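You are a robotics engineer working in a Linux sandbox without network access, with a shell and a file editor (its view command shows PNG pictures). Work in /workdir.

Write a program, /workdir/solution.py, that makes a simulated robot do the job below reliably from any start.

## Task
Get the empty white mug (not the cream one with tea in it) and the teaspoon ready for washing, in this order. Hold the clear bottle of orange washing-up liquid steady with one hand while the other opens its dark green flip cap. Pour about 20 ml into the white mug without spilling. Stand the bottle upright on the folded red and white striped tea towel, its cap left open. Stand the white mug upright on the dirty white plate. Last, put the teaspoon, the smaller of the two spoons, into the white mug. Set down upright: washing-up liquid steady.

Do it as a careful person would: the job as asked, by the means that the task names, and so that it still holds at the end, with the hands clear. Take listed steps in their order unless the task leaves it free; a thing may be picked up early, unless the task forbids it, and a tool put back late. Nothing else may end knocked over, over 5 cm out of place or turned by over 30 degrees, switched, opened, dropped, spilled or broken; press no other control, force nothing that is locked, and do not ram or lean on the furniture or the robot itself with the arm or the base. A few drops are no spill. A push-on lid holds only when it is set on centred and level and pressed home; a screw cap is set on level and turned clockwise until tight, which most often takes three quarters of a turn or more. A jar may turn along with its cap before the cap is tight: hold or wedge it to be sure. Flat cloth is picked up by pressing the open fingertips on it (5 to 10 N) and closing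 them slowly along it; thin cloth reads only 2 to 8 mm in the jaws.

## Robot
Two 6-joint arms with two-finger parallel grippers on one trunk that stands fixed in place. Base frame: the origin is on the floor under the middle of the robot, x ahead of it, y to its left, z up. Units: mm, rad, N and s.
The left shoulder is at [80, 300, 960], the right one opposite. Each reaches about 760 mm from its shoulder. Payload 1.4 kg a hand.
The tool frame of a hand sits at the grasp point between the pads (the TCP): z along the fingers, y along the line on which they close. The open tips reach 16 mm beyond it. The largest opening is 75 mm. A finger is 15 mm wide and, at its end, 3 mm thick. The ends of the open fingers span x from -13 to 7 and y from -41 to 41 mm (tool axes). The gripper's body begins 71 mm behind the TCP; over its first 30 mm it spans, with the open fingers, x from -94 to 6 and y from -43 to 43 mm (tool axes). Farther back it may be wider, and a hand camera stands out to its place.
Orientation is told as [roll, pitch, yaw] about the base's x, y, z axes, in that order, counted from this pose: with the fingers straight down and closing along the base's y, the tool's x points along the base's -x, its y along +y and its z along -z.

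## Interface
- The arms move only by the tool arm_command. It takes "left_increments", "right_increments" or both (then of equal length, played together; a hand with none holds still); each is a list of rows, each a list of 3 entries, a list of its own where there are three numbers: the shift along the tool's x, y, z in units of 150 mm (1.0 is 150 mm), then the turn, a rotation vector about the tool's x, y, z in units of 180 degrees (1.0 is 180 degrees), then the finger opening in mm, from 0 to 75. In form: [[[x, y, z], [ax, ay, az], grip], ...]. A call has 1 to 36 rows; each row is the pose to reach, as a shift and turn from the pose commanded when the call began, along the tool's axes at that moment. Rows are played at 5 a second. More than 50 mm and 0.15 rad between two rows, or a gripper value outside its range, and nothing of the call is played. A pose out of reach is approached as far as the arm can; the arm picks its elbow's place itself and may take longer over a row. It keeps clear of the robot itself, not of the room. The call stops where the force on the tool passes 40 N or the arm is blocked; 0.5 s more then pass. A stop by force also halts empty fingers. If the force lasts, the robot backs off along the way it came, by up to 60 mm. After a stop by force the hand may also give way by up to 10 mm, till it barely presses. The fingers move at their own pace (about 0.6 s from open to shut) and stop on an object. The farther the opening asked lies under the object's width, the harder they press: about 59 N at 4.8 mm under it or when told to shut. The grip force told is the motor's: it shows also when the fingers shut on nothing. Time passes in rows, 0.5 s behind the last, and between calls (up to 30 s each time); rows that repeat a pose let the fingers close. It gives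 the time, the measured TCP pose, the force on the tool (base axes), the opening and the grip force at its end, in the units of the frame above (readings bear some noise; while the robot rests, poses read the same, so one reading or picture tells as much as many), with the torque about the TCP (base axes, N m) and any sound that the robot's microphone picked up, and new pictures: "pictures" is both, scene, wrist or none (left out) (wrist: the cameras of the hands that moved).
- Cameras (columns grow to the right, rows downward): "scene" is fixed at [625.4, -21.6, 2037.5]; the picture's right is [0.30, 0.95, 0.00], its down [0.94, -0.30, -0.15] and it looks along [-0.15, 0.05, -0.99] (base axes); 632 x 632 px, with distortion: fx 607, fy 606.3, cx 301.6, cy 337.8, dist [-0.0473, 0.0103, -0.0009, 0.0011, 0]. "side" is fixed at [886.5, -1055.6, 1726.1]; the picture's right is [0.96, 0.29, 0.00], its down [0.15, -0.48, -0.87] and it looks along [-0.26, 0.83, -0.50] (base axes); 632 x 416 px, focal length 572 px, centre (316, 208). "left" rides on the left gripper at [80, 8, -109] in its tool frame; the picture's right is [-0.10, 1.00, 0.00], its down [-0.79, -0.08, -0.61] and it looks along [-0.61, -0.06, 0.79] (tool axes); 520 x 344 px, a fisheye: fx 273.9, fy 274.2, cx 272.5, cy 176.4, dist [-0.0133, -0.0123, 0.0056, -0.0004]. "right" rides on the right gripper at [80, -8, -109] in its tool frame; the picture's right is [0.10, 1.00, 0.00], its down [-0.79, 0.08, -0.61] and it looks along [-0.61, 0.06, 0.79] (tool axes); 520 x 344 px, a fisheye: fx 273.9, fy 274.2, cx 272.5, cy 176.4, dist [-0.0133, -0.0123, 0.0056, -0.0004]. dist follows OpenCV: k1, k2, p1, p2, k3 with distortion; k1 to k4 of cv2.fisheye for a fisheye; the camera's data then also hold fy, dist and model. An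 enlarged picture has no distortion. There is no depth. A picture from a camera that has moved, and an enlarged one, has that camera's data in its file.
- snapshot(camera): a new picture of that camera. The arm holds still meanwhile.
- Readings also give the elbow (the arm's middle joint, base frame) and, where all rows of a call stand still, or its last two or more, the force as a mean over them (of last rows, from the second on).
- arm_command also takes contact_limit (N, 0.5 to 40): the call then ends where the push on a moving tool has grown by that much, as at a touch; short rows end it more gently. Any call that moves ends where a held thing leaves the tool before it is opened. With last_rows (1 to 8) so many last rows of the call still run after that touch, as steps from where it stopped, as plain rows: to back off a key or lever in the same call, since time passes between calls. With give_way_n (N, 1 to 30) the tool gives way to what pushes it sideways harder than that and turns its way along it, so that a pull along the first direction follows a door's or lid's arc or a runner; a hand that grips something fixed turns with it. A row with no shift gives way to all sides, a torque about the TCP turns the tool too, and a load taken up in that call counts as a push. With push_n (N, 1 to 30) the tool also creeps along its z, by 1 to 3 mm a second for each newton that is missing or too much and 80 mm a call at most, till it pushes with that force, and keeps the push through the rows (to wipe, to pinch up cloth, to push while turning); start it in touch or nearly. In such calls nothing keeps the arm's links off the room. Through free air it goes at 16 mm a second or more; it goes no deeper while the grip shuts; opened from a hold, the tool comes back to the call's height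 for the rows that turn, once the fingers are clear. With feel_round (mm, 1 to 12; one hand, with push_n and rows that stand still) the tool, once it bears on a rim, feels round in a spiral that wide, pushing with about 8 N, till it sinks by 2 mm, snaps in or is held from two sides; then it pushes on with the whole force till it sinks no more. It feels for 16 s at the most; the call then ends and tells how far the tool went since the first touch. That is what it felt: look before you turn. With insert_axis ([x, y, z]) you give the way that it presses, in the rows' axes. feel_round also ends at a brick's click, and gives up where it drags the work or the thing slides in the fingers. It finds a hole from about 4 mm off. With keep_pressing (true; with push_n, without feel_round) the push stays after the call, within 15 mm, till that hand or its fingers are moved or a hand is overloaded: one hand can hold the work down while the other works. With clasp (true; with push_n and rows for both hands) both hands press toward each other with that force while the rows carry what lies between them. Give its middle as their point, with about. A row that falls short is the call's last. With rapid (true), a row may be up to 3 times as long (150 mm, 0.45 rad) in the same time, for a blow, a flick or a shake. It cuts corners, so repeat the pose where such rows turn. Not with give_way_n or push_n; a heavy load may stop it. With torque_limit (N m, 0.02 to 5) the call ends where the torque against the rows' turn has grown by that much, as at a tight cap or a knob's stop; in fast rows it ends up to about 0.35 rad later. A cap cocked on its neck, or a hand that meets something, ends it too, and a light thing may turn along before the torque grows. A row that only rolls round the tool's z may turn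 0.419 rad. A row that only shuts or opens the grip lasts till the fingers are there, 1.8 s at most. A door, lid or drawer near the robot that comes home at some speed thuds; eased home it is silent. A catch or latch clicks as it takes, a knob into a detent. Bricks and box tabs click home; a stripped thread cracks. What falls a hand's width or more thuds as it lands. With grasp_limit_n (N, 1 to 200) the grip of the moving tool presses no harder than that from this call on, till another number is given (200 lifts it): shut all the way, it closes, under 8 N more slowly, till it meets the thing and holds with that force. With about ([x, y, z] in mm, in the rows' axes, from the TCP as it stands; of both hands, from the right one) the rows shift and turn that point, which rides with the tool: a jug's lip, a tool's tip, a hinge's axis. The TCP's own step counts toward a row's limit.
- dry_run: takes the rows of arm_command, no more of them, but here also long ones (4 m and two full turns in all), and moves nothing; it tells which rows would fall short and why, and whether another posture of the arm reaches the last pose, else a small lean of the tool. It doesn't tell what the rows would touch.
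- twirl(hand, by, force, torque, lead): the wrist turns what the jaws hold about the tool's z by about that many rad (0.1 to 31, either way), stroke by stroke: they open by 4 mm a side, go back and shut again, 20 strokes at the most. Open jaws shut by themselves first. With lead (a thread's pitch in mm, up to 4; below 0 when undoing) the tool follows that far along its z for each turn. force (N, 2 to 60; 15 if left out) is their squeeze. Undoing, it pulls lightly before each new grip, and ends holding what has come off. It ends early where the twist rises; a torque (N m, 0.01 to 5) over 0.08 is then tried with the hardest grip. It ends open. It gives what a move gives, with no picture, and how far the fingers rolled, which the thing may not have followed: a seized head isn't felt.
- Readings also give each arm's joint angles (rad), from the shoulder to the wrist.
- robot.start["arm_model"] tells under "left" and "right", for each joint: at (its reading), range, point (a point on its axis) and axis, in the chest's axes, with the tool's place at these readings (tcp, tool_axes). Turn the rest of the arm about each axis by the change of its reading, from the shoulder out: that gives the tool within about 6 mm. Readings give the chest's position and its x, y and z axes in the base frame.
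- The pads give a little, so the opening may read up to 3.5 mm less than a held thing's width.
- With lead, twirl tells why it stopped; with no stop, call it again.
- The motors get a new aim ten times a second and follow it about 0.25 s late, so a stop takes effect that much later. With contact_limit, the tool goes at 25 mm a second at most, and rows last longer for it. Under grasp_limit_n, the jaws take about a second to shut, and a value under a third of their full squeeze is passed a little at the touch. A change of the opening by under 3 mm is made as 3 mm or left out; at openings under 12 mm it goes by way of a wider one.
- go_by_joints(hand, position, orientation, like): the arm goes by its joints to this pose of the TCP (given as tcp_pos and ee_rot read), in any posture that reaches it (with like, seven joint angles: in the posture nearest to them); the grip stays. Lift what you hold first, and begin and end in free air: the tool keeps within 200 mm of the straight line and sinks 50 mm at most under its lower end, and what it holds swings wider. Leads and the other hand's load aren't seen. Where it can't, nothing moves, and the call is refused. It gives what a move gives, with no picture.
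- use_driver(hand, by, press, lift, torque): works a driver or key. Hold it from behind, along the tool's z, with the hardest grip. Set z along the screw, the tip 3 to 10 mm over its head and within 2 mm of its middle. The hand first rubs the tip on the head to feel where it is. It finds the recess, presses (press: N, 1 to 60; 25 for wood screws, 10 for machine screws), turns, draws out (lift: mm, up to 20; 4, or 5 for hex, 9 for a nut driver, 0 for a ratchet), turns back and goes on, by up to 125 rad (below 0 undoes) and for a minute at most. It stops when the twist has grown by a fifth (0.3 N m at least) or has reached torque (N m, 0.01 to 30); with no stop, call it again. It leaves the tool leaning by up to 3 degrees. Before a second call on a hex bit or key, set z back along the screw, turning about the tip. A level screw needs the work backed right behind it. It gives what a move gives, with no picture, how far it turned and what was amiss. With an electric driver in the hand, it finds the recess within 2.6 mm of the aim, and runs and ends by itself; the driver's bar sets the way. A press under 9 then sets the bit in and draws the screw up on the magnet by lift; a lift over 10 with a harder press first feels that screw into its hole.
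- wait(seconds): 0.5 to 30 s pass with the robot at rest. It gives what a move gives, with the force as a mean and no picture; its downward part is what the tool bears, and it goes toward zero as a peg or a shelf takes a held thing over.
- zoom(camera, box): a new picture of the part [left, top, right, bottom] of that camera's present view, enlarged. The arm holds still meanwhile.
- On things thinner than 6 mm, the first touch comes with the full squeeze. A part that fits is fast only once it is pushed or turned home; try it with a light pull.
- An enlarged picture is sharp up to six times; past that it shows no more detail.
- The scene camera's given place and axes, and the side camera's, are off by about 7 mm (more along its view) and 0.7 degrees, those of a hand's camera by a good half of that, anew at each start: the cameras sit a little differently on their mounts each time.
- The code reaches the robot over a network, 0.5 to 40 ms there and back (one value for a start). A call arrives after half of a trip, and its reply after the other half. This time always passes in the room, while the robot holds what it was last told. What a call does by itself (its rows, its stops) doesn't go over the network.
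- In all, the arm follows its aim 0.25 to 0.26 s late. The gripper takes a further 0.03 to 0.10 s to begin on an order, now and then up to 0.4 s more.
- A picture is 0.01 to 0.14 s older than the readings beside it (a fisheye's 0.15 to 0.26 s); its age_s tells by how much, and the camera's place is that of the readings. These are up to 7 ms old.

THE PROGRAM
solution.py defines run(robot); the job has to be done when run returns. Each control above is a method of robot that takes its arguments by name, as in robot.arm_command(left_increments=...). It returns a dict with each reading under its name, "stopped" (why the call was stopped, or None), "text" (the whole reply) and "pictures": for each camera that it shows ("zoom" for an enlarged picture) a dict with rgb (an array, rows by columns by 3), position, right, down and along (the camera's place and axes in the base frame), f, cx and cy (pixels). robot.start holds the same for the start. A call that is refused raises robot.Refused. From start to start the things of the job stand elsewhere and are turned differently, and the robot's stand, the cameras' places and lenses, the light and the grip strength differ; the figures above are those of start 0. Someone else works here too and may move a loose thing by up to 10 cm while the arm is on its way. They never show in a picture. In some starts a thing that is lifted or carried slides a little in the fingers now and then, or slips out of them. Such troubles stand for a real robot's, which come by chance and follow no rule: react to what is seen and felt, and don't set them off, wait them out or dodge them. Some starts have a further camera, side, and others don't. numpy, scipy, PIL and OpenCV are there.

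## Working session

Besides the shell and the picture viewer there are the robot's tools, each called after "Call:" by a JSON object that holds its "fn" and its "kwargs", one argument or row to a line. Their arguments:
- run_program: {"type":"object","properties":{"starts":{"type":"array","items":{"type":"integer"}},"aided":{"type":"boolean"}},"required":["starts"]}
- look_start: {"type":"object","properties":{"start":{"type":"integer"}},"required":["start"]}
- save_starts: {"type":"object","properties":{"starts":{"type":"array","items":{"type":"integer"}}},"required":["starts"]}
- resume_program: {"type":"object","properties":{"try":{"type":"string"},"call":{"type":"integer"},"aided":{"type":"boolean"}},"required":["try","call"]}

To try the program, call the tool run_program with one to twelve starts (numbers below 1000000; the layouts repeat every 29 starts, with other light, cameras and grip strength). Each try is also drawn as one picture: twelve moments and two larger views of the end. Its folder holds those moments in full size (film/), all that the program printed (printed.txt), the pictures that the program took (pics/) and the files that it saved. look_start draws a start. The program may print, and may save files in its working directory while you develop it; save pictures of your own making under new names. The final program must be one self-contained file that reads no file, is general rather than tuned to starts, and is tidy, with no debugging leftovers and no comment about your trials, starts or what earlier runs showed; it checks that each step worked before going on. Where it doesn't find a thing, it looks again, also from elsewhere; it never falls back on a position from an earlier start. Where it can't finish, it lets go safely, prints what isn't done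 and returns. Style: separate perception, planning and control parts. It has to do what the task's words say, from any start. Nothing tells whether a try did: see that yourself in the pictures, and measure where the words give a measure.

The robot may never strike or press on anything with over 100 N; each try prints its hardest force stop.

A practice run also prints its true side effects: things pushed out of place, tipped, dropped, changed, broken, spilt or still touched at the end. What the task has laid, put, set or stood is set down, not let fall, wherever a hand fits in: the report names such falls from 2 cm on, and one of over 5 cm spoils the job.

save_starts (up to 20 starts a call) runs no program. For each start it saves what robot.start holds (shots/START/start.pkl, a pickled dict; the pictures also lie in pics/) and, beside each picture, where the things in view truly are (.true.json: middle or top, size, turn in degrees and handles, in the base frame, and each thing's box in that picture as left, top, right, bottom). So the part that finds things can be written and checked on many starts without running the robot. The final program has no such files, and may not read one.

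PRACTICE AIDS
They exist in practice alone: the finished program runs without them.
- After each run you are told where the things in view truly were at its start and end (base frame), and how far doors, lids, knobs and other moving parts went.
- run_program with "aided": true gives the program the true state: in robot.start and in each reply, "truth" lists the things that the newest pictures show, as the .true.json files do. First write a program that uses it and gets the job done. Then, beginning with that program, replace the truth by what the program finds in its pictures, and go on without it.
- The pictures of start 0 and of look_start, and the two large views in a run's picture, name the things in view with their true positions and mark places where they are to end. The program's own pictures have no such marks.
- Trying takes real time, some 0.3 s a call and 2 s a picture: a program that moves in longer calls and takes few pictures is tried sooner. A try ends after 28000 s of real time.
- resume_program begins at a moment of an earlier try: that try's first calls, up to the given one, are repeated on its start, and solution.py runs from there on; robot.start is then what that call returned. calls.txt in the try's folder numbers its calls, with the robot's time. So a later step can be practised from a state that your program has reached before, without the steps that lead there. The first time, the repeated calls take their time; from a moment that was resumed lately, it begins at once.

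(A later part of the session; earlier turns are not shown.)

```bash
cd /workdir; cat src/30_planning.py
```

```text
# ======================================================================================
# Planning: which hand takes a thing how, where it goes, and by which way
# ======================================================================================

CLUTTER_HEIGHT, LIFT = 105.0, 32.0
LEAST_ROOM, AMPLE_ROOM = 7.0, 30.0
OPENING = {"bottle": 75.0, "mug": 32.0, "spoon": 36.0}
LID_OPENING, LID_LIFT = 60.0, rad(40)
LID_MOVES = ("poised", "pinch", "lifted", "behind", "swept", "withdrawn")
TIP_CORNER = shift(7.0, 0.0, 16.0)
# The height that a hand aims at to look at a thing, and its pitch then.
VIEWS = {"bottle": (135, rad(25)), "mug": (MUG_HEIGHT, rad(58)), "plate": (PLATE_RIM, rad(62)), "spoon": (5, rad(65))}

# Things as obstacles: upright prisms round a line, as (from, to, hollow radius, thickness, bottom, top).
PRISMS = {
    "bottle": [((-19, 0), (19, 0), 0, 23, 0, 182), ((0, 0), (0, 0), 0, 18, 182, 223)],
    "open lid": [((0, 14), (0, 30), 0, 13, 210, 236)],
    "mug": [((0, 0), (0, 0), 37.7, 2, 0, MUG_HEIGHT), ((40, 0), (70, 0), 0, 8, 0, 87)],
    "plate": [((0, 0), (0, 0), 85, 15, 0, PLATE_RIM), ((0, 0), (0, 0), 0, 75, 0, PLATE_WELL)],
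    "towel": [((0, 0), (0, 0), 0, 90, 0, TOWEL_HEIGHT)] + [((-68, y), (68, -y), 0, 17, 0, TOWEL_HEIGHT)
                                                          for y in (-68, 68)],
    "spoon": [((-62, 0), (58, 0), 0, 12, 0, 14)],
}

# Whatever moves is a set of balls (x, y, z, radius).
BALLS = {
    "bottle": np.array([(x, 0, z, 23) for x in (-19, 19) for z in (20, 55, 90, 125, 160)]
                       + [(0, 0, 200, 18), (0, 27, 222, 14)]),
    "mug": np.array([(*point, 15) for z in (14, 48, 81) for point in ring(25, z, 6)]
                    + [(60, 0, 35, 18), (60, 0, 68, 18)]),
    "spoon": np.array([(-66, 0, 3, 4), (-40, 0, 5, 4), (-15, 0, 9, 4), (10, 0, 12, 4), (44, 0, 12, 13), (64, 0, 10, 6)]),
}
FINGER = np.array([(x, radius, z, radius) for z, radius, xs in
                   ((14, 2, (5, -3)), (0, 3, (4, -14)), (-20, 5.5, (1.5, -15, -30)), (-38, 8, (-1, -25, -48)),
                    (-57, 11, (-4, -30, -56, -83))) for x in xs])
HAND = np.array([(x, y, -81, 10) for x in (-4, -30, -57, -84) for y in (-33, 0, 33)]
                + [(-44, 0, -118, 31), (-44, 0, -166, 42), (-80, 0, -101, 19),
                   (30, 0, -112, 8), (55, 0, -117, 8), (88, 8, -121, 17), (88, -8, -121, 17)])
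LINKS = {1: np.array([(0, 0, z, 44) for z in (150, 205, 264)]),
         2: np.array([(0, 0, z, 42) for z in (55, 110, 160, 205)]),
         3: np.array([(0, 0, 0, 48)]),
         4: np.array([(-40, 0, 0, 38)])}
MAST = np.array([(-30, 0, z, 45) for z in range(950, 1600, 50)], float)


def placed(pose, balls):
    centres = transform(pose, balls[:, :3])
    return np.concatenate([centres, np.broadcast_to(balls[:, 3:], centres.shape[:-1] + (1,))], -1)


def arm_balls(model, joints, opening, load=None):
    """The arm, fingers first, with a load of (name, grasp)."""
    frames = model.frames(joints)
    finger = FINGER + [0, opening / 2, 0, 0]
    parts = [placed(frames[-1], np.vstack([finger, finger * [1, -1, 1, 1], HAND]))]
    parts += [placed(frames[index], balls) for index, balls in LINKS.items()]
    if load is not None:
        parts.append(placed(frames[-1] @ inverse(load[1]), BALLS[load[0]]))
    return np.concatenate(parts, -2)


def prism_distance(sideways, height, bottom, top):
    upward = np.maximum(height - top, bottom - height)
    return np.hypot(np.maximum(sideways, 0), np.maximum(upward, 0)) + np.minimum(np.maximum(sideways, upward), 0)


def ball_distance(balls, others):
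    """The least gap between two sets of balls."""
    a, b = balls[..., :3], others[..., :3]
    squares = (a * a).sum(-1)[..., None] + (b * b).sum(-1)[..., None, :] - 2 * a @ np.swapaxes(b, -1, -2)
    return (np.sqrt(abs(squares)) - balls[..., 3:] - others[..., None, :, 3]).min((-1, -2))


def grasps_of(name):
    """The ways to hold a thing, as tool poses in its frame, and what each costs."""
    if name == "bottle":
        ways = [(turn("z", end) @ shift(-4, 0, height) @ pointing(skew, rad(pitch)),
                 (height - 134) / 80 + pitch / 30 + 2 * abs(skew))
                for end, (height, pitch), skew in
                product((0, np.pi), ((134, 0), (144, 0), (144, 6)), rad([0, -10, 10]))]
    elif name == "mug":
        ways = [(turn("z", angle) @ shift(MUG_BORE, side * 13, MUG_HEIGHT - 12 - pitch / 4)
                 @ pointing(side * np.pi / 2, rad(pitch)) @ inverse(TIP_CORNER), (60 - pitch) / 50)
                for angle, side, pitch in product(rad(np.arange(60, 301, 20)), (-1, 1), (30, 40, 50, 60))]
    else:
        ways = [(shift(-42 + 3 * np.cos(yaw), 0, 0) @ pointing(yaw, rad(pitch)) @ inverse(TIP_CORNER),
                 abs(pitch - 78) / 100)
                for yaw, pitch in product((0, np.pi), (50, 57, 64, 71, 78, 88))]
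    return np.array([way[0] for way in ways]), np.array([way[1] for way in ways])


def poised(name, hand):
    """Where the hand waits before it closes in on a thing, and where it withdraws to."""
    back, up = {"bottle": (48, 0), "mug": (0, 48), "spoon": (0, 35), "spoon in mug": (40, 25)}[name]
    return shift(z=up) @ hand @ shift(z=-back)


def lid_moves(bottle, yaw):
    """The hand poses of LID_MOVES, from the yaw given in the bottle's frame: the lid is pinched and
    lifted, and then swept over with one finger."""
    aim = pointing(yaw, rad(6))
    reach = 9 + 5 * np.maximum(-np.sin(yaw), 0)
    pinch = shift(reach * np.cos(yaw), reach * np.sin(yaw) - 1.6, COLLAR_TOP + 3.5) @ aim @ inverse(TIP_CORNER)
    finger = shift(-7, np.sign(np.cos(yaw)) * LID_OPENING / 2, -5)
    behind, swept = (shift(0, y, COLLAR_TOP + 14) @ aim @ finger for y in (-22, 40 - 12 * abs(np.sin(yaw))))
    moves = [pinch @ shift(z=-42), pinch, hinged(LID_LIFT) @ pinch, behind, swept,
             shift(z=22) @ swept @ shift(z=-35)]
    return bottle[..., None, :, :] @ np.stack(moves, -3)


def pouring(spot, tilt):
    """The bottle's poses at these tilts, beside a mug at spot; it tips toward the spot's -y."""
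    marks = rad([0, 20, 45, 60, 72, 85, 110])
    aside = np.interp(tilt, marks, [135, 95, 48, 26, 20, 20, 21])
    height = np.interp(tilt, marks, [COLLAR_TOP + LIFT + 5, 242, 200, 162, 134, 124, 121])
    return spot[..., None, :, :] @ shift(0, aside, height) @ turn("x", tilt) @ shift(z=-COLLAR_TOP)


def spoon_in_mug(mug, toward, lean, spin, height):
    """The spoon's poses over the mug and in it, its tip that high over the floor and leaning toward a yaw."""
    hanging = turn("y", np.pi / 2 - lean) @ turn("x", spin) @ shift(-SPOON_LENGTH / 2, 0, -10)
    tips = np.stack([shift(0 * lean, 0, MUG_HEIGHT + 22), shift(36 * np.tan(lean), 0, MUG_FLOOR + height)], -3)
    return (shift(*place_of(mug)) @ turn("z", toward))[..., None, :, :] @ tips @ hanging[..., None, :, :]


@dataclass
class Choice:
    """A way to do something and its merit; -inf where there is none."""
    merit: float = -np.inf
    plan: object = None

    def __bool__(self):
        return bool(self.merit > -np.inf)


def best_of(merits, plans):
    if not len(merits):
        return Choice()
    best = int(np.argmax(merits))
    return Choice(merits[best], plans[best])


class Planner:
    def __init__(self, scene, arms):
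        self.scene, self.arms = scene, arms
        self.random = np.random.default_rng(0)
        self.spots = (None, None)

    def other(self, arm):
        return next(other for other in self.arms if other is not arm)

    # --- Room and reach

    def room(self, balls, without=(), floor=0.0):
        """The least gap between balls and the scene. floor is added to their gaps above the worktop."""
        height = balls[..., 2] - WORKTOP
        gaps = [height + floor, prism_distance(look_up(self.scene.clutter, cells(balls)), height, -500, CLUTTER_HEIGHT)]
        for name, pose in self.scene.poses.items():
            if name in without:
                continue
            local = transform(inverse(pose), balls[..., :3])
            parts = PRISMS[name] + (PRISMS["open lid"] if name == "bottle" and self.scene.lid_angle > 0 else [])
            for start, end, hollow, thickness, bottom, top in parts:
                line, point = np.subtract(end, start), local[..., :2] - start
                nearest = (point @ line / (line @ line + 1e-9)).clip(0, 1)[..., None] * line
                sideways = abs(length(point - nearest) - hollow) - thickness
                gaps.append(prism_distance(sideways, local[..., 2], bottom or -500, top))
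        return (np.min(gaps, 0) - balls[..., 3]).min(-1)

    def rate(self, arm, poses, opening, without, load=None, beside=None, least_slack=0.04, touching=False):
        """The merit of each run of hand poses [n, k, 4, 4], by its room and its slack to the joints' limits."""
        joints, slack = arm.model.solve(poses)
        merits, slack = np.full(len(poses), -np.inf), slack.min(-1) - least_slack
        for batch in np.array_split(np.flatnonzero(slack > 0), 1 + (slack > 0).sum() // 200):
            if not len(batch):
                continue
            balls = arm_balls(arm.model, joints[batch], opening, load)
            floor = touching * AMPLE_ROOM * (np.arange(balls.shape[-2]) < 2 * len(FINGER))
            room = self.room(balls, without, floor)
            if beside is not None:
                room = np.minimum(room, ball_distance(balls, beside[batch, None]))
            room = room.min(-1)
            merit = np.sqrt(room.clip(0, AMPLE_ROOM) / AMPLE_ROOM) * 2 + np.sqrt(slack[batch].clip(0, 0.3) / 0.3)
            merits[batch] = np.where(room > LEAST_ROOM, merit, -np.inf)
        return merits

    def rate_hold(self, arm, name, hands, without=(), **options):
        """The merit of taking or leaving a standing thing with these hand poses."""
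        poses = np.stack([hands, poised(name, hands), shift(z=LIFT) @ hands], 1)
        return self.rate(arm, poses, OPENING[name], (name, *without), touching=name == "spoon", **options)

    def free_spots(self, name, count):
        """Poses in which a thing can stand on bare worktop that has been seen."""
        state = (name, count, id(self.scene.bare))
        if self.spots[0] != state:
            places = GRID[(self.scene.bare > 0) & self.within(760)]
            spots = standing(*self.random.choice(places, 6 * count).T, self.random.uniform(-np.pi, np.pi, 6 * count))
            footprint = placed(spots, BALLS[name] * [1, 1, 0, 1])
            on_top = (look_up(self.scene.bare, cells(footprint)) - footprint[..., 3]).min(-1)
            self.spots = state, spots[(on_top > 18) & (self.room(footprint, (name,), floor=500) > 22)][:count]
        return self.spots[1]

    def within(self, distance):
        return np.any([length(GRID - arm.model.origin[:2]) < distance for arm in self.arms], 0)

    def travel(self, name, spots):
        """The cost of moving a thing to each spot."""
        here = self.scene.poses[name]
        return length(place_of(spots) - place_of(here)) / 600 + abs(wrap(yaw_of(spots) - yaw_of(here))) / 8

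    # --- Tasks: each tells how well an arm can do it with a given grasp

    def opening(self, arm, grasp):
        """Where the bottle is to stand while the other hand opens it, and that hand's yaw in the bottle's frame."""
        spots = self.free_spots("bottle", 6000)
        shared = np.all([length(place_of(spots) - each.model.origin) < 720 for each in self.arms], 0)
        stations = np.concatenate([self.scene.poses["bottle"][None], spots[shared]])
        holding = self.rate_hold(arm, "bottle", stations @ grasp) - self.travel("bottle", stations)
        holding[0] += 0.3
        stations, holding = stations[holding > -np.inf], holding[holding > -np.inf]
        skews = rad(np.arange(-40, 41, 10))
        station, skew = (index.ravel() for index in np.indices((len(stations), len(skews))))
        yaws = (np.pi if grasp[0, 2] > 0 else 0) + skews[skew]
        holder = arm_balls(arm.model, arm.model.solve(stations @ grasp)[0], BOTTLE_THICKNESS)
        merits = self.rate(self.other(arm), lid_moves(stations[station], yaws), LID_OPENING, ("bottle",),
                           beside=holder[station])
        merits = (merits + holding[station]) / 2 - skews[skew] ** 2
        return best_of(merits, list(zip(stations[station], yaws)))

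    def pour(self, arm, grasp):
        """How the frame of pouring() is to be turned about the mug."""
        spots = self.scene.poses["mug"] @ turn("z", rad(np.arange(0, 360, 6)))
        hands = pouring(spots, rad([0, 20, 45, 60, 72, 85, 106])) @ grasp
        merits = self.rate(arm, hands, BOTTLE_THICKNESS, ("bottle",), load=("bottle", grasp))
        return best_of(merits - self.travel("bottle", hands[:, 0] @ inverse(grasp)) / 2, spots)

    def standing_on(self, name, support):
        return lambda arm, grasp: self.stand(arm, grasp, name, support)

    def stand(self, arm, grasp, name, support):
        """Where the bottle is to stand on the towel, or the mug on the plate."""
        centre = self.scene.poses[support]
        shorts = np.arange(0, 43, 3) if support == "towel" else np.array([0, 8])
        short, yaw = (grid.ravel() for grid in np.meshgrid(shorts, rad(np.arange(0, 360, 4))))
        inward = arm.model.origin[:2] - place_of(centre)[:2]
        spots = standing(*(place_of(centre)[:2] + short[:, None] * inward / length(inward)).T, yaw,
                         WORKTOP + SUPPORT_HEIGHT[support])
        merits = self.rate_hold(arm, name, spots @ grasp, least_slack=0.0 if support == "towel" else 0.04)
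        return best_of(merits - short / 40 - (short / 28) ** 4 - self.travel(name, spots) / 2, spots)

    def insert(self, arm, grasp):
        """How the spoon goes into the mug: the arguments of spoon_in_mug()."""
        leanings = [(0, 0)] + list(product(rad(np.arange(0, 360, 45)), rad([10, 20])))
        ways = np.array([(*leaning, spin, height) for leaning, spin, height in
                         product(leanings, rad(np.arange(0, 360, 15)), (1.0, 12.0))])
        over, inside = np.moveaxis(spoon_in_mug(self.scene.poses["mug"], *ways.T) @ grasp, 1, 0)
        poses = np.stack([over, inside, poised("spoon in mug", inside)], 1)
        return best_of(self.rate(arm, poses, OPENING["spoon"], ("spoon",)) - 3 * ways[:, 1] ** 2 - ways[:, 3] / 30, ways)

    # --- Choosing hand and grasp

    def next_hold(self, name, task, then=None):
        """How to take a thing for a task: (arm, grasp, None), or (arm, grasp, spot) where it first has to be
        put down at spot and taken anew. A hand that holds it already keeps it if it can."""
        grasps, costs = grasps_of(name)
        holder = next((arm for arm in self.arms if arm.held == name), None)
        if holder:
            takes = [(holder, holder.grasp, 0.0)]
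        else:
            takes = [(arm, grasp, merit) for arm in self.arms for grasp, merit in
                     zip(grasps, self.rate_hold(arm, name, self.scene.poses[name] @ grasps) - costs) if merit > -np.inf]
            takes = sorted(takes, key=lambda take: -take[2])[:40]
        merits = [merit + task(arm, grasp).merit for arm, grasp, merit in takes]
        merits = [merit + 0.8 * bool(then and merit > -np.inf and then(*take[:2])) for merit, take in zip(merits, takes)]
        direct = best_of(merits, [(arm, grasp, None) for arm, grasp, _ in takes])
        if direct:
            return direct.plan
        spots = self.free_spots(name, 900)
        uses = [(arm, grasp, task(arm, grasp).merit - cost) for arm in self.arms for grasp, cost in zip(grasps, costs)]
        uses = sorted((use for use in uses if use[2] > -np.inf), key=lambda use: -use[2])[:24]
        if not (takes and uses):
            raise Trouble(f"no hand can {'use' if takes else 'take'} the {name} where it is")
        leaving, retaking = (np.array([self.rate_hold(arm, name, spots @ grasp, least_slack=0.1) + merit
                                       for arm, grasp, merit in ways]) for ways in (takes[:24], uses))
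        relay = best_of(leaving.max(0) + retaking.max(0) - self.travel(name, spots),
                        [(*takes[take][:2], spot) for take, spot in zip(leaving.argmax(0), spots)])
        if not relay:
            raise Trouble(f"there is no place to take the {name} anew")
        return relay.plan

    def viewpoint(self, arm, name, then):
        """Joint angles from which the hand's camera sees a thing from a safe distance, near the hand pose then."""
        height, best_pitch = VIEWS[name]
        yaw, pitch, distance = np.array(list(product(rad(np.arange(-180, 180, 10)), rad(np.arange(-20, 21, 10)),
                                                     (110, 150, 200)))).T
        hands = shift(*transform(self.scene.poses[name], height * UP)) @ pointing(yaw, best_pitch + pitch)
        joints, slack = arm.model.solve(hands @ shift(z=-distance))
        joints, costs = joints[slack > 0.05], (4 * abs(pitch) + distance / 150)[slack > 0.05]
        if not len(joints):
            raise Trouble(f"the {arm.side} hand finds no place to look at the {name} from")
        costs += length(joints - arm.model.solve(then)[0]) - self.clearance(arm, joints).clip(max=55) / 10
        return joints[np.argmin(costs)]

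    # --- Ways

    def clearance(self, arm, joints):
        """The gap between the arm, with what it holds, and everything else."""
        other = self.other(arm)
        balls = arm_balls(arm.model, joints, arm.gap, (arm.held, arm.grasp) if arm.held else None)
        robot = np.vstack([arm_balls(other.model, other.joints, other.gap), MAST])
        return np.minimum(self.room(balls, (arm.held,)), ball_distance(balls, robot))

    def free_way(self, arm, goal):
        """A joint path through free air."""
        start = arm.joints
        between = start + self.random.uniform(0, 1, (120, 1)) * (goal - start)
        raised = arm.model.solve(shift(*self.random.uniform((-120, -60, 20), (20, 60, 200), (120, 3)).T)
                                 @ arm.model.pose(between))[0]
        vias = np.vstack([raised, between + self.random.normal(0, 0.35, (120, 6)), [PARKED]])
        vias = vias[((vias > arm.model.LIMITS[0] + 0.1) & (vias < arm.model.LIMITS[1] - 0.1)).all(-1)]
        return self._way(arm, start, goal, vias, (500, 450, 350, 220, 170, 110), 45,
                         lambda joints: (joints, np.ones(len(joints))))

    def carrying_way(self, arm, start, goal):
        """A joint path that takes the held thing, upright and low, from one raised pose to another."""
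        ahead = np.arctan2(arm.grasp[1, 2], arm.grasp[0, 2])
        start, goal = (np.array([*place_of(pose), wrap(yaw_of(pose) + ahead)]) for pose in (start, goal))
        vias = start + self.random.uniform(0, 1, (300, 1)) * (goal - start)
        vias += self.random.normal(0, 1, (300, 4)) * (90, 90, 0, 0.5)
        vias[:, 2] += self.random.choice([0, 0, 15, 25], 300)
        vias = np.vstack([[end + [0, 0, rise, 0] for end in (start, goal) for rise in (25, 95, 130)], vias])

        def solve(states):
            return arm.model.solve(standing(*states[:, :2].T, states[:, 3] - ahead, states[:, 2]) @ arm.grasp)
        return self._way(arm, start, goal, vias, (1, 1, 3, 150), 24, solve)

    def _way(self, arm, start, goal, vias, weights, wanted, solve):
        """The shortest chain of straight legs that keeps the wanted gap, or less where the ends have less."""
        def gaps(states):
            joints, slack = solve(states)
            return np.where(slack > -0.03, self.clearance(arm, joints), -np.inf)

        def leg(a, b):
            return np.linspace(a, b, 2 + int(length((b - a) * weights) / 12))

        ends, via_gaps = gaps(np.array([start, goal])), gaps(vias)
        for gap, growth in ((wanted, 0.25), (wanted * 0.6, 0.08), (LEAST_ROOM, 0.0)):
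            def blocked(states):
                near_ends = (ends - 3 + growth * length((states[:, None] - [start, goal]) * weights)).min(-1)
                return gaps(states) < np.minimum(gap, near_ends)

            nodes = np.vstack([start, goal, vias[via_gaps > gap][:50]])
            costs, clear = length((nodes[:, None] - nodes) * weights) + 30, set()
            while True:
                before = dijkstra(costs, indices=1, return_predecessors=True)[1]
                chain = [0]
                while before[chain[-1]] >= 0:
                    chain.append(before[chain[-1]])
                legs = list(zip(chain, chain[1:]))
                if not legs:
                    break
                if clear.issuperset(legs):
                    return solve(np.vstack([leg(nodes[a], nodes[b]) for a, b in legs]))[0]
                for a, b in set(legs) - clear:
                    if blocked(leg(nodes[a], nodes[b])).any():
                        costs[a, b] = costs[b, a] = 0
                    else:
                        clear.add((a, b))
        raise Trouble(f"the {arm.side} arm finds no clear way")
```

```bash
cd /workdir; cat src/40_control.py src/50_job.py; cat dev/harness.py
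```

```text
# ======================================================================================
# Control: moving the soft arms
# ======================================================================================

BRISK, STEADY, GENTLE = 36.0, 22.0, 9.0


class Link:
    """The line to the robot; it keeps the newest readings."""

    def __init__(self, robot):
        self.robot = robot
        self.readings = dict(robot.start)

    def call(self, control, **arguments):
        try:
            reply = getattr(self.robot, control)(**arguments)
        except self.robot.Refused as refusal:
            raise Trouble(f"{control} was refused: {refusal}") from refusal
        self.readings.update(reply)
        return reply


class Arm:
    """Follows joint paths, aiming beyond them by what friction and the load take away."""

    STIFFNESS = np.array([40.0, 40.0, 40.0, 10.0, 10.0, 10.0])
    FRICTION = np.array([4.0, 9.0, 8.0, 9.0, 6.0, 6.0]) / 1000
    ROWS_PER_CALL, TURN_PER_MM = 36, 0.0036

    def __init__(self, link, side):
        self.link, self.side = link, side
        self.nominal, self.model = (Kinematics(side, link.readings["chest position"]) for _ in range(2))
        self.aim = self.joints
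        self.bias = np.zeros(6)
        self.heading = np.zeros(6)
        self.opening = 75.0
        self.weight, self.weight_centre = 0.0, np.zeros(3)
        self.held, self.grasp, self.lifted = None, None, False

    @property
    def joints(self):
        return np.delete(np.array(self.link.readings[self.side + "_joint angles"]), 2)

    @property
    def pose(self):
        return self.model.pose(self.joints)

    @property
    def gap(self):
        return self.link.readings[self.side + "_opening"]

    def sag(self, joints):
        """How far each joint gives under one newton of load."""
        return -self.model.jacobian(joints, self.weight_centre)[..., 2] / 1000 / self.STIFFNESS

    def follow(self, path, pace=STEADY, weight=None, free=True):
        """Follow a joint path. weight is the load at its end; free says that nothing is touched there."""
        path = self._paced(path, pace)
        weights = np.linspace(self.weight, self.weight if weight is None else weight, len(path) + 1)[1:]
        self.weight = weights[-1]
        self.play(path + self._lead(path) - weights[:, None] * self.sag(path))
        if free:
            self._learn(path[-1] - self.joints)

    def trace(self, poses, pace=STEADY, **options):
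        path, slack = self.model.solve(poses)
        if slack.min() < -0.12:
            raise Trouble(f"the {self.side} hand cannot reach along its way")
        self.follow(path, pace, **options)

    def glide(self, pose, pace=STEADY, **options):
        self.trace(straight(self.pose, pose), pace, **options)

    def settle(self, pose, tolerance=2.0):
        """Come to rest within tolerance of a pose in free air."""
        for _ in range(4):
            miss = inverse(self.pose) @ pose
            if length(place_of(miss)) < tolerance and length(rotation_vector(miss)) < 0.02:
                return
            self.glide(pose, GENTLE)

    def fingers(self, opening, **options):
        self.opening = float(opening)
        self._send([np.eye(4)] * 3, **options)

    def play(self, aims, rapid=False):
        """Send the motors through these joint angles, one row each where a row can step that far."""
        aims = np.vstack([self.aim, aims])
        travel, spin = self._steps(aims)
        parts = np.ceil(np.maximum(travel / 48, spin / 0.145).clip(1e-9) / (3 if rapid else 1)).astype(int)
        rows = np.concatenate([np.linspace(a, b, n + 1)[1:] for a, b, n in zip(aims, aims[1:], parts)])
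        for batch in np.array_split(rows, -(-len(rows) // self.ROWS_PER_CALL)):
            self._send(inverse(self.nominal.pose(self.aim)) @ self.nominal.pose(batch), rapid=rapid)
            self.aim = batch[-1]

    def beat(self, poses):
        """Pass through these poses at five a second."""
        path = self.model.solve(poses)[0]
        self.play(path + self._lead(path) - self.weight * self.sag(path), rapid=True)

    def _send(self, moves, **options):
        rows = [[(place_of(move) / 150).tolist(), (rotation_vector(move) / np.pi).tolist(), self.opening]
                for move in moves]
        reply = self.link.call("arm_command", **{self.side + "_increments": rows}, **options)
        if reply["stopped"]:
            self.aim = self.joints + self.bias - self.weight * self.sag(self.joints)
            raise Trouble(f"the {self.side} arm stopped: {reply['stopped']}")

    def _learn(self, miss):
        """Put a miss down to the load as far as it fits, and else to a bias of the joints."""
        if self.weight > 1:
            sag = self.sag(self.joints)
            extra = -0.6 * (sag @ miss) / (sag @ sag)
            self.weight, miss = self.weight + extra, miss + extra * sag
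        self.bias += 0.5 * miss

    def _steps(self, path):
        poses = self.nominal.pose(path)
        moves = inverse(poses[:-1]) @ poses[1:]
        return length(place_of(moves)), length(rotation_vector(moves))

    def _paced(self, path, pace):
        """The path in rows of at most pace mm, eased at both ends."""
        travel, spin = self._steps(path)
        along = np.concatenate([[0], np.cumsum(np.maximum(travel, spin / self.TURN_PER_MM) + 1e-6)])
        count = int(along[-1] / pace + 2.5) if along[-1] > 4 else 1
        speed = np.minimum(np.minimum(np.arange(count), np.arange(count)[::-1]) + 1, 3)
        marks = np.cumsum(speed) / speed.sum() * along[-1]
        return np.stack([np.interp(marks, along, joint) for joint in path.T], -1)

    def _lead(self, path):
        """The learnt bias, and a lead over friction in the way that each joint last moved."""
        last, leads = self.joints, []
        for joints in path:
            moving = abs(joints - last) > 0.0015
            self.heading = np.where(moving, np.sign(joints - last), self.heading)
            last = np.where(moving, joints, last)
            leads.append(self.bias + self.FRICTION * self.heading)
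        return np.array(leads)


# ======================================================================================
# The job
# ======================================================================================

ROUNDS = 8
WEIGHT = {"bottle": 3.3, "mug": 2.6, "spoon": 0.0}
HELD_WIDTH = {"bottle": (36, 52), "mug": (1.0, 12), "spoon": (0.8, 13)}
LID_WIDTH = (24, 30.2)
DOSE, FLOW = 20.0, 8.5
READY_TILT, POURING_TILT = rad(72), rad(108)


class Job:
    def __init__(self, robot):
        self.link = Link(robot)
        self.arms = [Arm(self.link, side) for side in ("left", "right")]
        self.eyes = Eyes(self.link, self.arms)
        self.scene = self.eyes.scene
        self.planner = Planner(self.scene, self.arms)
        self.poured = self.spoon_in = False

    def run(self):
        self.stow()
        for _ in range(ROUNDS):
            try:
                self.clear_hands()
                self.survey()
                self.calibrate()
                while self.undone():
                    self.undone()[0][1]()
                return
            except Trouble as trouble:
                print(f"Looking again, as {trouble}.")
        try:
            self.clear_hands()
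        except Trouble as trouble:
            print(f"The hands could not be cleared, as {trouble}.")
        print("Not done:", "; ".join(step for step, _ in self.undone()))

    def undone(self):
        scene = self.scene
        known = len(scene.poses) == 5
        steps = [("open the cap", scene.lid_angle > rad(105), self.open_cap),
                 ("pour into the mug", self.poured, self.pour),
                 ("stand the bottle on the towel", known and self.stands("bottle", "towel", 55),
                  lambda: self.stand("bottle", "towel")),
                 ("stand the mug on the plate", known and self.stands("mug", "plate", 25),
                  lambda: self.stand("mug", "plate")),
                 ("put the teaspoon into the mug", self.spoon_in, self.put_spoon_in)]
        return [(step, action) for step, done, action in steps if not done]

    def stands(self, name, support, tolerance):
        return self.holder(name) is None and self.scene.distance(name, support) < tolerance

    def holder(self, name):
        return next((arm for arm in self.arms if arm.held == name), None)

    # --- The steps

    def open_cap(self):
        planner = self.planner
        holder, (station, yaw) = self.hold("bottle", planner.opening, then=planner.pour)
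        if not np.allclose(station, self.scene.poses["bottle"]):
            self.set_down(holder, station)
        opener = planner.other(holder)

        def move(name):
            return lid_moves(self.scene.poses["bottle"], yaw)[LID_MOVES.index(name)]
        opener.fingers(LID_OPENING)
        self.look_at(opener, "bottle", move("poised"))
        self.go(opener, move("poised"))
        self.eyes.sight(opener, "cap")
        opener.settle(move("poised"))
        if self.scene.lid_angle < rad(25):
            opener.glide(move("pinch"), GENTLE)
            self.eyes.sight(opener, "cap")
            opener.settle(move("pinch"), 1.2)
            opener.fingers(0)
            if not LID_WIDTH[0] < opener.gap < LID_WIDTH[1]:
                raise Trouble("the fingers missed the lid")
            opener.trace(self.scene.poses["bottle"] @ hinged(np.linspace(0, LID_LIFT, 12))
                         @ inverse(self.scene.poses["bottle"]) @ opener.pose, GENTLE, free=False)
            opener.fingers(LID_OPENING)
        opener.glide(move("behind"), GENTLE)
        opener.glide(move("swept"), GENTLE, free=False)
        opener.glide(move("withdrawn"))
        self.scene.lid_angle = rad(145)
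        self.go(opener, PARKED)
        self.eyes.inspect("bottle")

    def pour(self):
        arm, spot = self.hold("bottle", self.planner.pour, then=self.planner.standing_on("bottle", "towel"))
        beside = inverse(self.scene.poses["mug"]) @ spot

        def hands(tilts):
            return pouring(self.scene.poses["mug"] @ beside, np.asarray(tilts)) @ arm.grasp
        self.carry(arm, pouring(spot, np.zeros(1))[0])
        arm.trace(hands(np.linspace(0, rad(58), 20)))
        self.eyes.watch_pouring(arm)
        arm.settle(hands([READY_TILT])[0], 3)
        ramp = np.linspace(READY_TILT, POURING_TILT, 4)
        self.poured = True
        arm.beat(hands([*ramp[1:], *[POURING_TILT] * (round(5 * DOSE / FLOW) - 3), *ramp[-2::-1]]))
        arm.trace(hands(np.linspace(READY_TILT, 0, 25)))
        self.scene.poses["bottle"] = arm.pose @ inverse(arm.grasp)

    def stand(self, name, support):
        arm, spot = self.hold(name, self.planner.standing_on(name, support))
        self.set_down(arm, spot)
        self.let_go(arm)
        self.survey()

    def put_spoon_in(self):
        arm, way = self.hold("spoon", self.planner.insert)
        over, inside = spoon_in_mug(self.scene.poses["mug"], *way) @ arm.grasp
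        self.lift(arm)
        self.go(arm, over)
        arm.settle(over)
        arm.glide(inside, GENTLE, free=False)
        arm.fingers(OPENING["spoon"])
        arm.held = None
        arm.glide(poised("spoon in mug", inside))
        self.go(arm, PARKED)
        self.spoon_in = True

    # --- Handling things

    def hold(self, name, task, then=None):
        """Get a hold that serves a task, by way of new grasps where need be. Gives the arm and the task's plan."""
        for _ in range(6):
            arm, grasp, spot = self.planner.next_hold(name, task, then)
            if not arm.held:
                self.grip(arm, name, grasp)
            elif spot is None:
                return arm, task(arm, grasp).plan
            else:
                self.set_down(arm, spot)
                self.let_go(arm)
                self.survey()
        raise Trouble(f"no hold on the {name} would serve")

    def grip(self, arm, name, grasp):
        def hand():
            return self.scene.poses[name] @ grasp
        arm.fingers(OPENING[name])
        self.look_at(arm, name, hand())
        self.go(arm, poised(name, hand()))
        self.eyes.sight(arm, name)
        arm.settle(poised(name, hand()))
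        if name == "spoon":
            arm.glide(shift(z=-7) @ hand(), GENTLE, free=False)
        else:
            arm.glide(hand(), GENTLE)
            if name == "bottle":
                self.eyes.sight(arm, name)
            arm.settle(hand())
        arm.fingers(0)
        if not HELD_WIDTH[name][0] < arm.gap < HELD_WIDTH[name][1]:
            raise Trouble(f"the fingers missed the {name}")
        arm.held, arm.grasp, arm.lifted = name, grasp, False

    def lift(self, arm):
        if not arm.lifted:
            arm.lifted = True
            arm.weight_centre = transform(inverse(arm.grasp), 55 * UP)
            raised = shift(z=LIFT) @ self.scene.poses[arm.held] @ arm.grasp
            arm.glide(raised, GENTLE, weight=WEIGHT[arm.held])
            arm.settle(raised, 5)

    def carry(self, arm, goal):
        self.lift(arm)
        arm.follow(self.planner.carrying_way(arm, arm.pose @ inverse(arm.grasp), goal))
        self.scene.poses[arm.held] = goal

    def set_down(self, arm, spot):
        self.carry(arm, shift(z=LIFT - 6) @ spot)
        arm.settle(shift(z=LIFT - 6) @ spot @ arm.grasp, 3)
        arm.glide(shift(z=3) @ spot @ arm.grasp, GENTLE, free=False)
        arm.glide(shift(z=-4) @ spot @ arm.grasp, GENTLE / 4, weight=0.0, free=False)
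        arm.lifted = False
        here = arm.pose @ inverse(arm.grasp)
        self.scene.poses[arm.held] = standing(*place_of(here)[:2], yaw_of(here), place_of(spot)[2])

    def let_go(self, arm):
        name, arm.held = arm.held, None
        arm.fingers(OPENING[name])
        arm.glide(poised(name, self.scene.poses[name] @ arm.grasp), GENTLE)
        self.go(arm, PARKED)

    def clear_hands(self):
        for arm in self.arms:
            if arm.held:
                raise SystemExit
            if length(arm.joints - PARKED) > 0.2:
                arm.fingers(max(arm.opening, 32))
                arm.glide(shift(z=30) @ arm.pose @ shift(z=-30), GENTLE)
                self.go(arm, PARKED)

    # --- Moving and looking

    def stow(self):
        for arm in self.arms:
            arm.glide(shift(-30, 0, 125) @ arm.pose, BRISK)
            arm.follow(np.linspace(arm.joints, PARKED, 30), BRISK)

    def go(self, arm, goal):
        """Move through free air to joint angles or to a hand pose."""
        arm.follow(self.planner.free_way(arm, goal if goal.ndim == 1 else arm.model.solve(goal)[0]), BRISK)

    def survey(self):
        self.eyes.survey(np.vstack([arm_balls(arm.model, arm.joints, arm.gap) for arm in self.arms]),
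                         [arm.held for arm in self.arms])

    def look_at(self, arm, name, then):
        self.go(arm, self.planner.viewpoint(arm, name, then))
        self.eyes.sight(arm, name)

    def calibrate(self):
        for arm in self.arms:
            nearest = min(("plate", "mug"), key=lambda name: length(place_of(self.scene.poses[name]) - arm.model.origin))
            self.look_at(arm, nearest, arm.pose)
            self.go(arm, PARKED)


def run(robot):
    Job(robot).run()

# ---- harness
import pickle,time,traceback
np.set_printoptions(precision=1,suppress=True,linewidth=200)
LOUD=1; LOG=[]; TRUTH={}
def truth_of(reply):
    for t in reply.get('truth') or []:
        k={'washing-up liquid bottle':'bottle','folded tea towel':'towel','side plate':'plate','teaspoon':'spoon','flip lid':'lid'}.get(t['name'],t['name'])
        if k=='mug' and ('tea' in str(t) or t.get('_skip')): continue
        if k=='mug':
            if any(u is not t and u['name']=='mug' and reply['truth'].index(u)<reply['truth'].index(t) for u in reply['truth']): continue
            if 'mug' in TRUTH and length(np.subtract(t['centre'],TRUTH['mug']['centre']))>330: continue
        TRUTH[k]=t
_call=Link.call
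def call(self,control,**kw):
    r=_call(self,control,**kw); truth_of(r); call.n+=1; call.t=self.readings['t']; return r
call.n=0; call.t=0; Link.call=call
def say(*a): print('[%d %.0fs]'%(call.n,call.t),*a)
_fit=View.fit
def fit(self,outline,pose,*a,**k):
    s=_fit(self,outline,pose,*a,**k); fit.last=dict(picture=self.picture,camera=self.camera,outline=outline,pose=pose,args=a,found=s.pose,score=s.score,twist=s.twist); return s
View.fit=fit
_sight=Eyes.sight
def sight(self,arm,name,*a,**k):
    before=arm.pose
    try: return _sight(self,arm,name,*a,**k)
    finally:
        L=dict(fit.last,name=name,side=arm.side,call=call.n,hand=before,lid=self.scene.lid_angle); LOG.append(L); t=L['twist']
        if L['score']<.4 or learn.chi>12 or LOUD: say('sight',arm.side,name,'%.2f'%L['score'],t[:3],np.degrees(t[3:]),'sd',np.sqrt(L['args'][0].diagonal()[:3]),'chi %.0f'%learn.chi)
Eyes.sight=sight
def dump(): pickle.dump(LOG,open('log.pkl','wb'))
_learn=Calibration.learn
def learn(self,model,joints,s,*a,**k):
    S=self.doubt(model,joints,s.centre); learn.chi=s.twist@np.linalg.solve(np.eye(6)+s.information@S,s.information)@s.twist
    return _learn(self,model,joints,s,*a,**k)
learn.chi=-1; Calibration.learn=learn
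def T(name):
    t=TRUTH.get(name,{}); return '%s@%s y%s t%s'%(name,np.array(t.get('centre',[])).astype(int),t.get('yaw'),t.get('tilt'))
def desc(p): return '(%d,%d,%d,%d)'%(*place_of(p),np.degrees(yaw_of(p)))
def hd(p): return 'y%d p%d'%(np.degrees(np.arctan2(p[1,2],p[0,2])),np.degrees(np.arcsin(-p[2,2])))
def wrapm(cls,name,after):
    old=getattr(cls,name)
    def new(self,*a,**k):
        r=old(self,*a,**k); after(self,r,*a,**k); return r
    setattr(cls,name,new)
_T=Trouble.__init__
def ti(self,*a): _T(self,*a); say('TROUBLE',*a)
Trouble.__init__=ti
wrapm(Job,'grip',lambda j,r,arm,name,g:say('gripped',arm.side,name,hd(arm.pose),'gap',arm.gap,'miss',place_of(inverse(j.scene.poses[name]@g)@arm.pose)))
wrapm(Job,'set_down',lambda j,r,arm,spot:say('set',arm.held,desc(spot),'miss',place_of(arm.pose@inverse(arm.grasp))-place_of(spot)))
wrapm(Eyes,'note',lambda e,r,name,s:name in('plate','towel') or say('note',name,desc(s.pose),'%.2f'%s.score,'' if s.lid is None else 'lid %d'%np.degrees(s.lid),T(name)))
_lift=Job.lift
def lift(self,arm):
    was=arm.lifted; _lift(self,arm)
    if not was: say('lifted',arm.held,'w %.1f'%arm.weight,'z',(arm.pose@inverse(arm.grasp))[2,3].round(),'gap',arm.gap)
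Job.lift=lift
_wp=Eyes.watch_pouring
def wp(self,arm):
    try: _wp(self,arm)
    finally: L=dict(fit.last,name='pour',call=call.n); LOG.append(L); say('watch %.2f'%L['score'],L['twist'][:3],np.degrees(L['twist'][3:]))
Eyes.watch_pouring=wp
wrapm(Arm,'fingers',lambda a,r,o,**k:o==0 and say('shut',a.gap))
def run(robot):
    truth_of(robot.start); t0=time.process_time()
    try: j=Job(robot); j.run()
    except SystemExit: pass
    finally: dump(); say('cpu %.0f'%(time.process_time()-t0))
```

View /workdir/runs/027_start14/film.png

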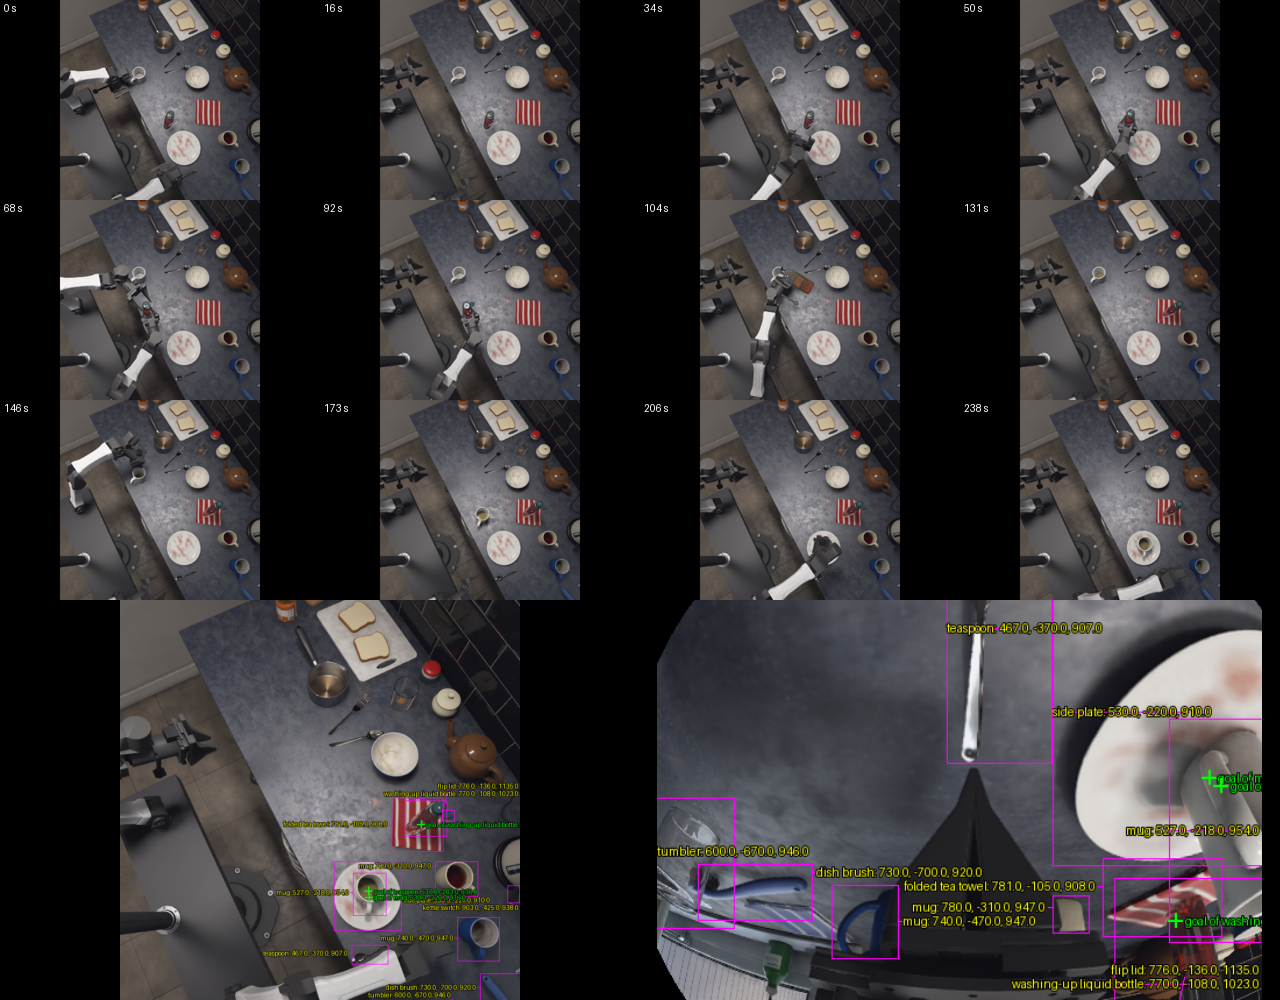

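```bash
cd /workdir; cat runs/027_start14/printed.txt | tail -60; tail -25 runs/027_start14/calls.txt; ls runs/027_start14 runs/027_start14/film; ls runs/027_start14/pics | tail
```

```text
[6 9s] note bottle (520,-37,900,-133) 0.72 lid 0 bottle@[ 520  -44 1007] y-134.0 t0
[7 9s] note mug (502,305,900,-161) 0.90  mug@[485 294 947] y-163.0 t0
[8 9s] note spoon (466,-358,899,172) 0.64  spoon@[ 467 -366  907] y173.0 t0
[11 20s] sight left mug 0.91 [-0.  -6.6 -0.4] [0.4 0.6 0.1] sd [25.4 24.9 13.5] chi 0
[15 25s] sight right plate 0.92 [-6.1 -2.4 -3.1] [0.  2.  0.9] sd [18.4 18.2 14.1] chi 1
[20 34s] sight right bottle 0.41 [-1.1 -0.9 -3.7] [-0.8  0.7  2.7] sd [5.6 5.  4.6] chi 1
[23 37s] sight right bottle 0.54 [ 4.2  2.9 -0.7] [-0.4 -0.2  0.5] sd [5.4 4.7 3.9] chi 1
[28 42s] sight right bottle 0.61 [-0.9 -1.7 -2.6] [-0.3  0.7 -1.7] sd [4.3 4.4 4. ] chi 1
[31 45s] shut 45.6
[31 45s] gripped right bottle y47 p0 gap 45.6 miss [-0.4 -0.7 -0.3]
[35 50s] lifted bottle w 3.1 z 934.0 gap 45.6
[38 56s] set bottle (442,66,900,-102) miss [-1.   2.7 -0.9]
[42 61s] sight left bottle 0.52 [-8.8 -3.   1.3] [-0.1 -0.  -0.3] sd [6.4 4.8 5. ] chi 2
[45 64s] sight left cap 0.52 [-0.3  0.4 -1.8] [ 0.4 -0.4 -1.1] sd [5.1 4.9 3.4] chi 0
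[50 68s] sight left cap 0.47 [ 0.5 -1.6  1.6] [ 0.7 -1.4  0.1] sd [4.4 4.6 3.2] chi 1
[55 73s] shut 28.8
[62 92s] note bottle (437,66,899,-101) 0.63 lid 145 bottle@[ 438   60 1007] y-102.0 t0
[63 95s] lifted bottle w 3.3 z 928.0 gap 45.6
[66 102s] watch 0.42 [-2.  -4.9  1.5] [-0.8  0.2  2.3]
[75 123s] set bottle (764,-103,916,-164) miss [7.8 2.6 7.4]
[80 131s] note bottle (770,-100,915,-168) 0.57 lid 145 bottle@[ 770 -108 1023] y-169.0 t0
[81 131s] note mug (502,305,900,-162) 0.91  mug@[485 294 947] y-163.0 t0
[82 131s] note spoon (466,-358,899,172) 0.64  spoon@[ 467 -366  907] y173.0 t0
[86 145s] sight left mug 0.91 [0.6 5.2 0.8] [ 0.8 -0.3 -1.8] sd [6.7 5.9 3.2] chi 1
[89 147s] sight left mug 0.79 [-1.7  3.   1.6] [-0.   0.2 -0.2] sd [4.6 4.5 3.2] chi 1
[95 154s] shut 6.2
[95 154s] gripped left mug y-31 p49 gap 6.2 miss [-1.9  1.  -0.8]
[96 156s] lifted mug w 2.7 z 934.0 gap 6.2
[101 165s] set mug (494,14,900,-152) miss [ 2.6 -0.1  2.5]
[107 173s] note bottle (770,-100,915,-169) 0.57 lid 145 bottle@[ 770 -108 1023] y-169.0 t0
[109 173s] note mug (507,13,900,-137) 0.89  mug@[494  -5 947] y-138.0 t0
[110 173s] note spoon (467,-359,900,174) 0.64  spoon@[ 467 -366  907] y173.0 t0
[114 188s] sight right mug 0.91 [1.1 2.4 6.3] [ 0.4 -0.8  0.5] sd [5.6 5.2 4.2] chi 2
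[117 191s] sight right mug 0.90 [ 0.5 -0.5  1.7] [ 0.  -0.6  0.7] sd [4.6 4.7 3.8] chi 0
[122 197s] shut 6.5
[122 197s] gripped right mug y52 p49 gap 6.5 miss [-0.8 -1.9  0.4]
[126 203s] lifted mug w 2.1 z 934.0 gap 6.5
[129 209s] set mug (530,-211,906,-136) miss [ 0.4 -0.   2.1]
[134 216s] note bottle (770,-100,915,-168) 0.57 lid 145 bottle@[ 770 -108 1023] y-169.0 t0
[136 216s] note mug (537,-195,905,-123) 0.86  mug@[ 527 -218  954] y-123.0 t0
[137 216s] note spoon (466,-358,900,172) 0.66  spoon@[ 467 -366  907] y173.0 t0
[141 229s] sight right spoon 0.62 [ 0.  -2.5 -0.1] [-0.1  0.1  0.1] sd [5.9 5.3 3. ] chi 0
[144 232s] sight right spoon 0.72 [ 5.9 -0.6 -2.3] [ 0.2 -0.1  0.8] sd [4.8 4.4 3.4] chi 1
[147 236s] shut 7.8
[147 236s] gripped right spoon y-7 p77 gap 7.8 miss [-1.2 -1.2  3.7]
[148 238s] TROUBLE the right arm stopped: stopped in row 6 (right hand): the held thing left the tool; the commanded pose is now the measured one
Looking again, as the right arm stopped: stopped in row 6 (right hand): the held thing left the tool; the commanded pose is now the measured one.
[148 238s] cpu 44
124 200.4 s arm_command
125 201.6 s arm_command
126 202.7 s arm_command
127 205.9 s arm_command
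128 207.6 s arm_command
129 209.1 s arm_command
130 211.3 s arm_command
131 213.2 s arm_command
132 216.0 s arm_command
133 216.0 s snapshot
134 217.5 s zoom
135 219.4 s zoom
136 219.6 s zoom
137 224.1 s zoom
138 225.6 s arm_command
139 227.8 s arm_command
140 228.8 s wait
141 228.8 s snapshot
142 230.8 s arm_command
143 231.8 s wait
144 231.8 s snapshot
145 233.1 s arm_command
146 235.1 s arm_command
147 236.4 s arm_command
148 238.4 s arm_command
runs/027_start14:
calls.txt
film
film.png
log.pkl
pics
printed.txt
solution.py

runs/027_start14/film:
00_0s.png
01_16s.png
02_34s.png
03_50s.png
04_68s.png
05_92s.png
06_104s.png
07_131s.png
08_146s.png
09_173s.png
10_206s.png
11_238s.png
161_zoom.json
161_zoom.png
162_zoom.json
162_zoom.png
163_zoom.json
163_zoom.png
168_right.json
168_right.png
171_right.json
171_right.png
```

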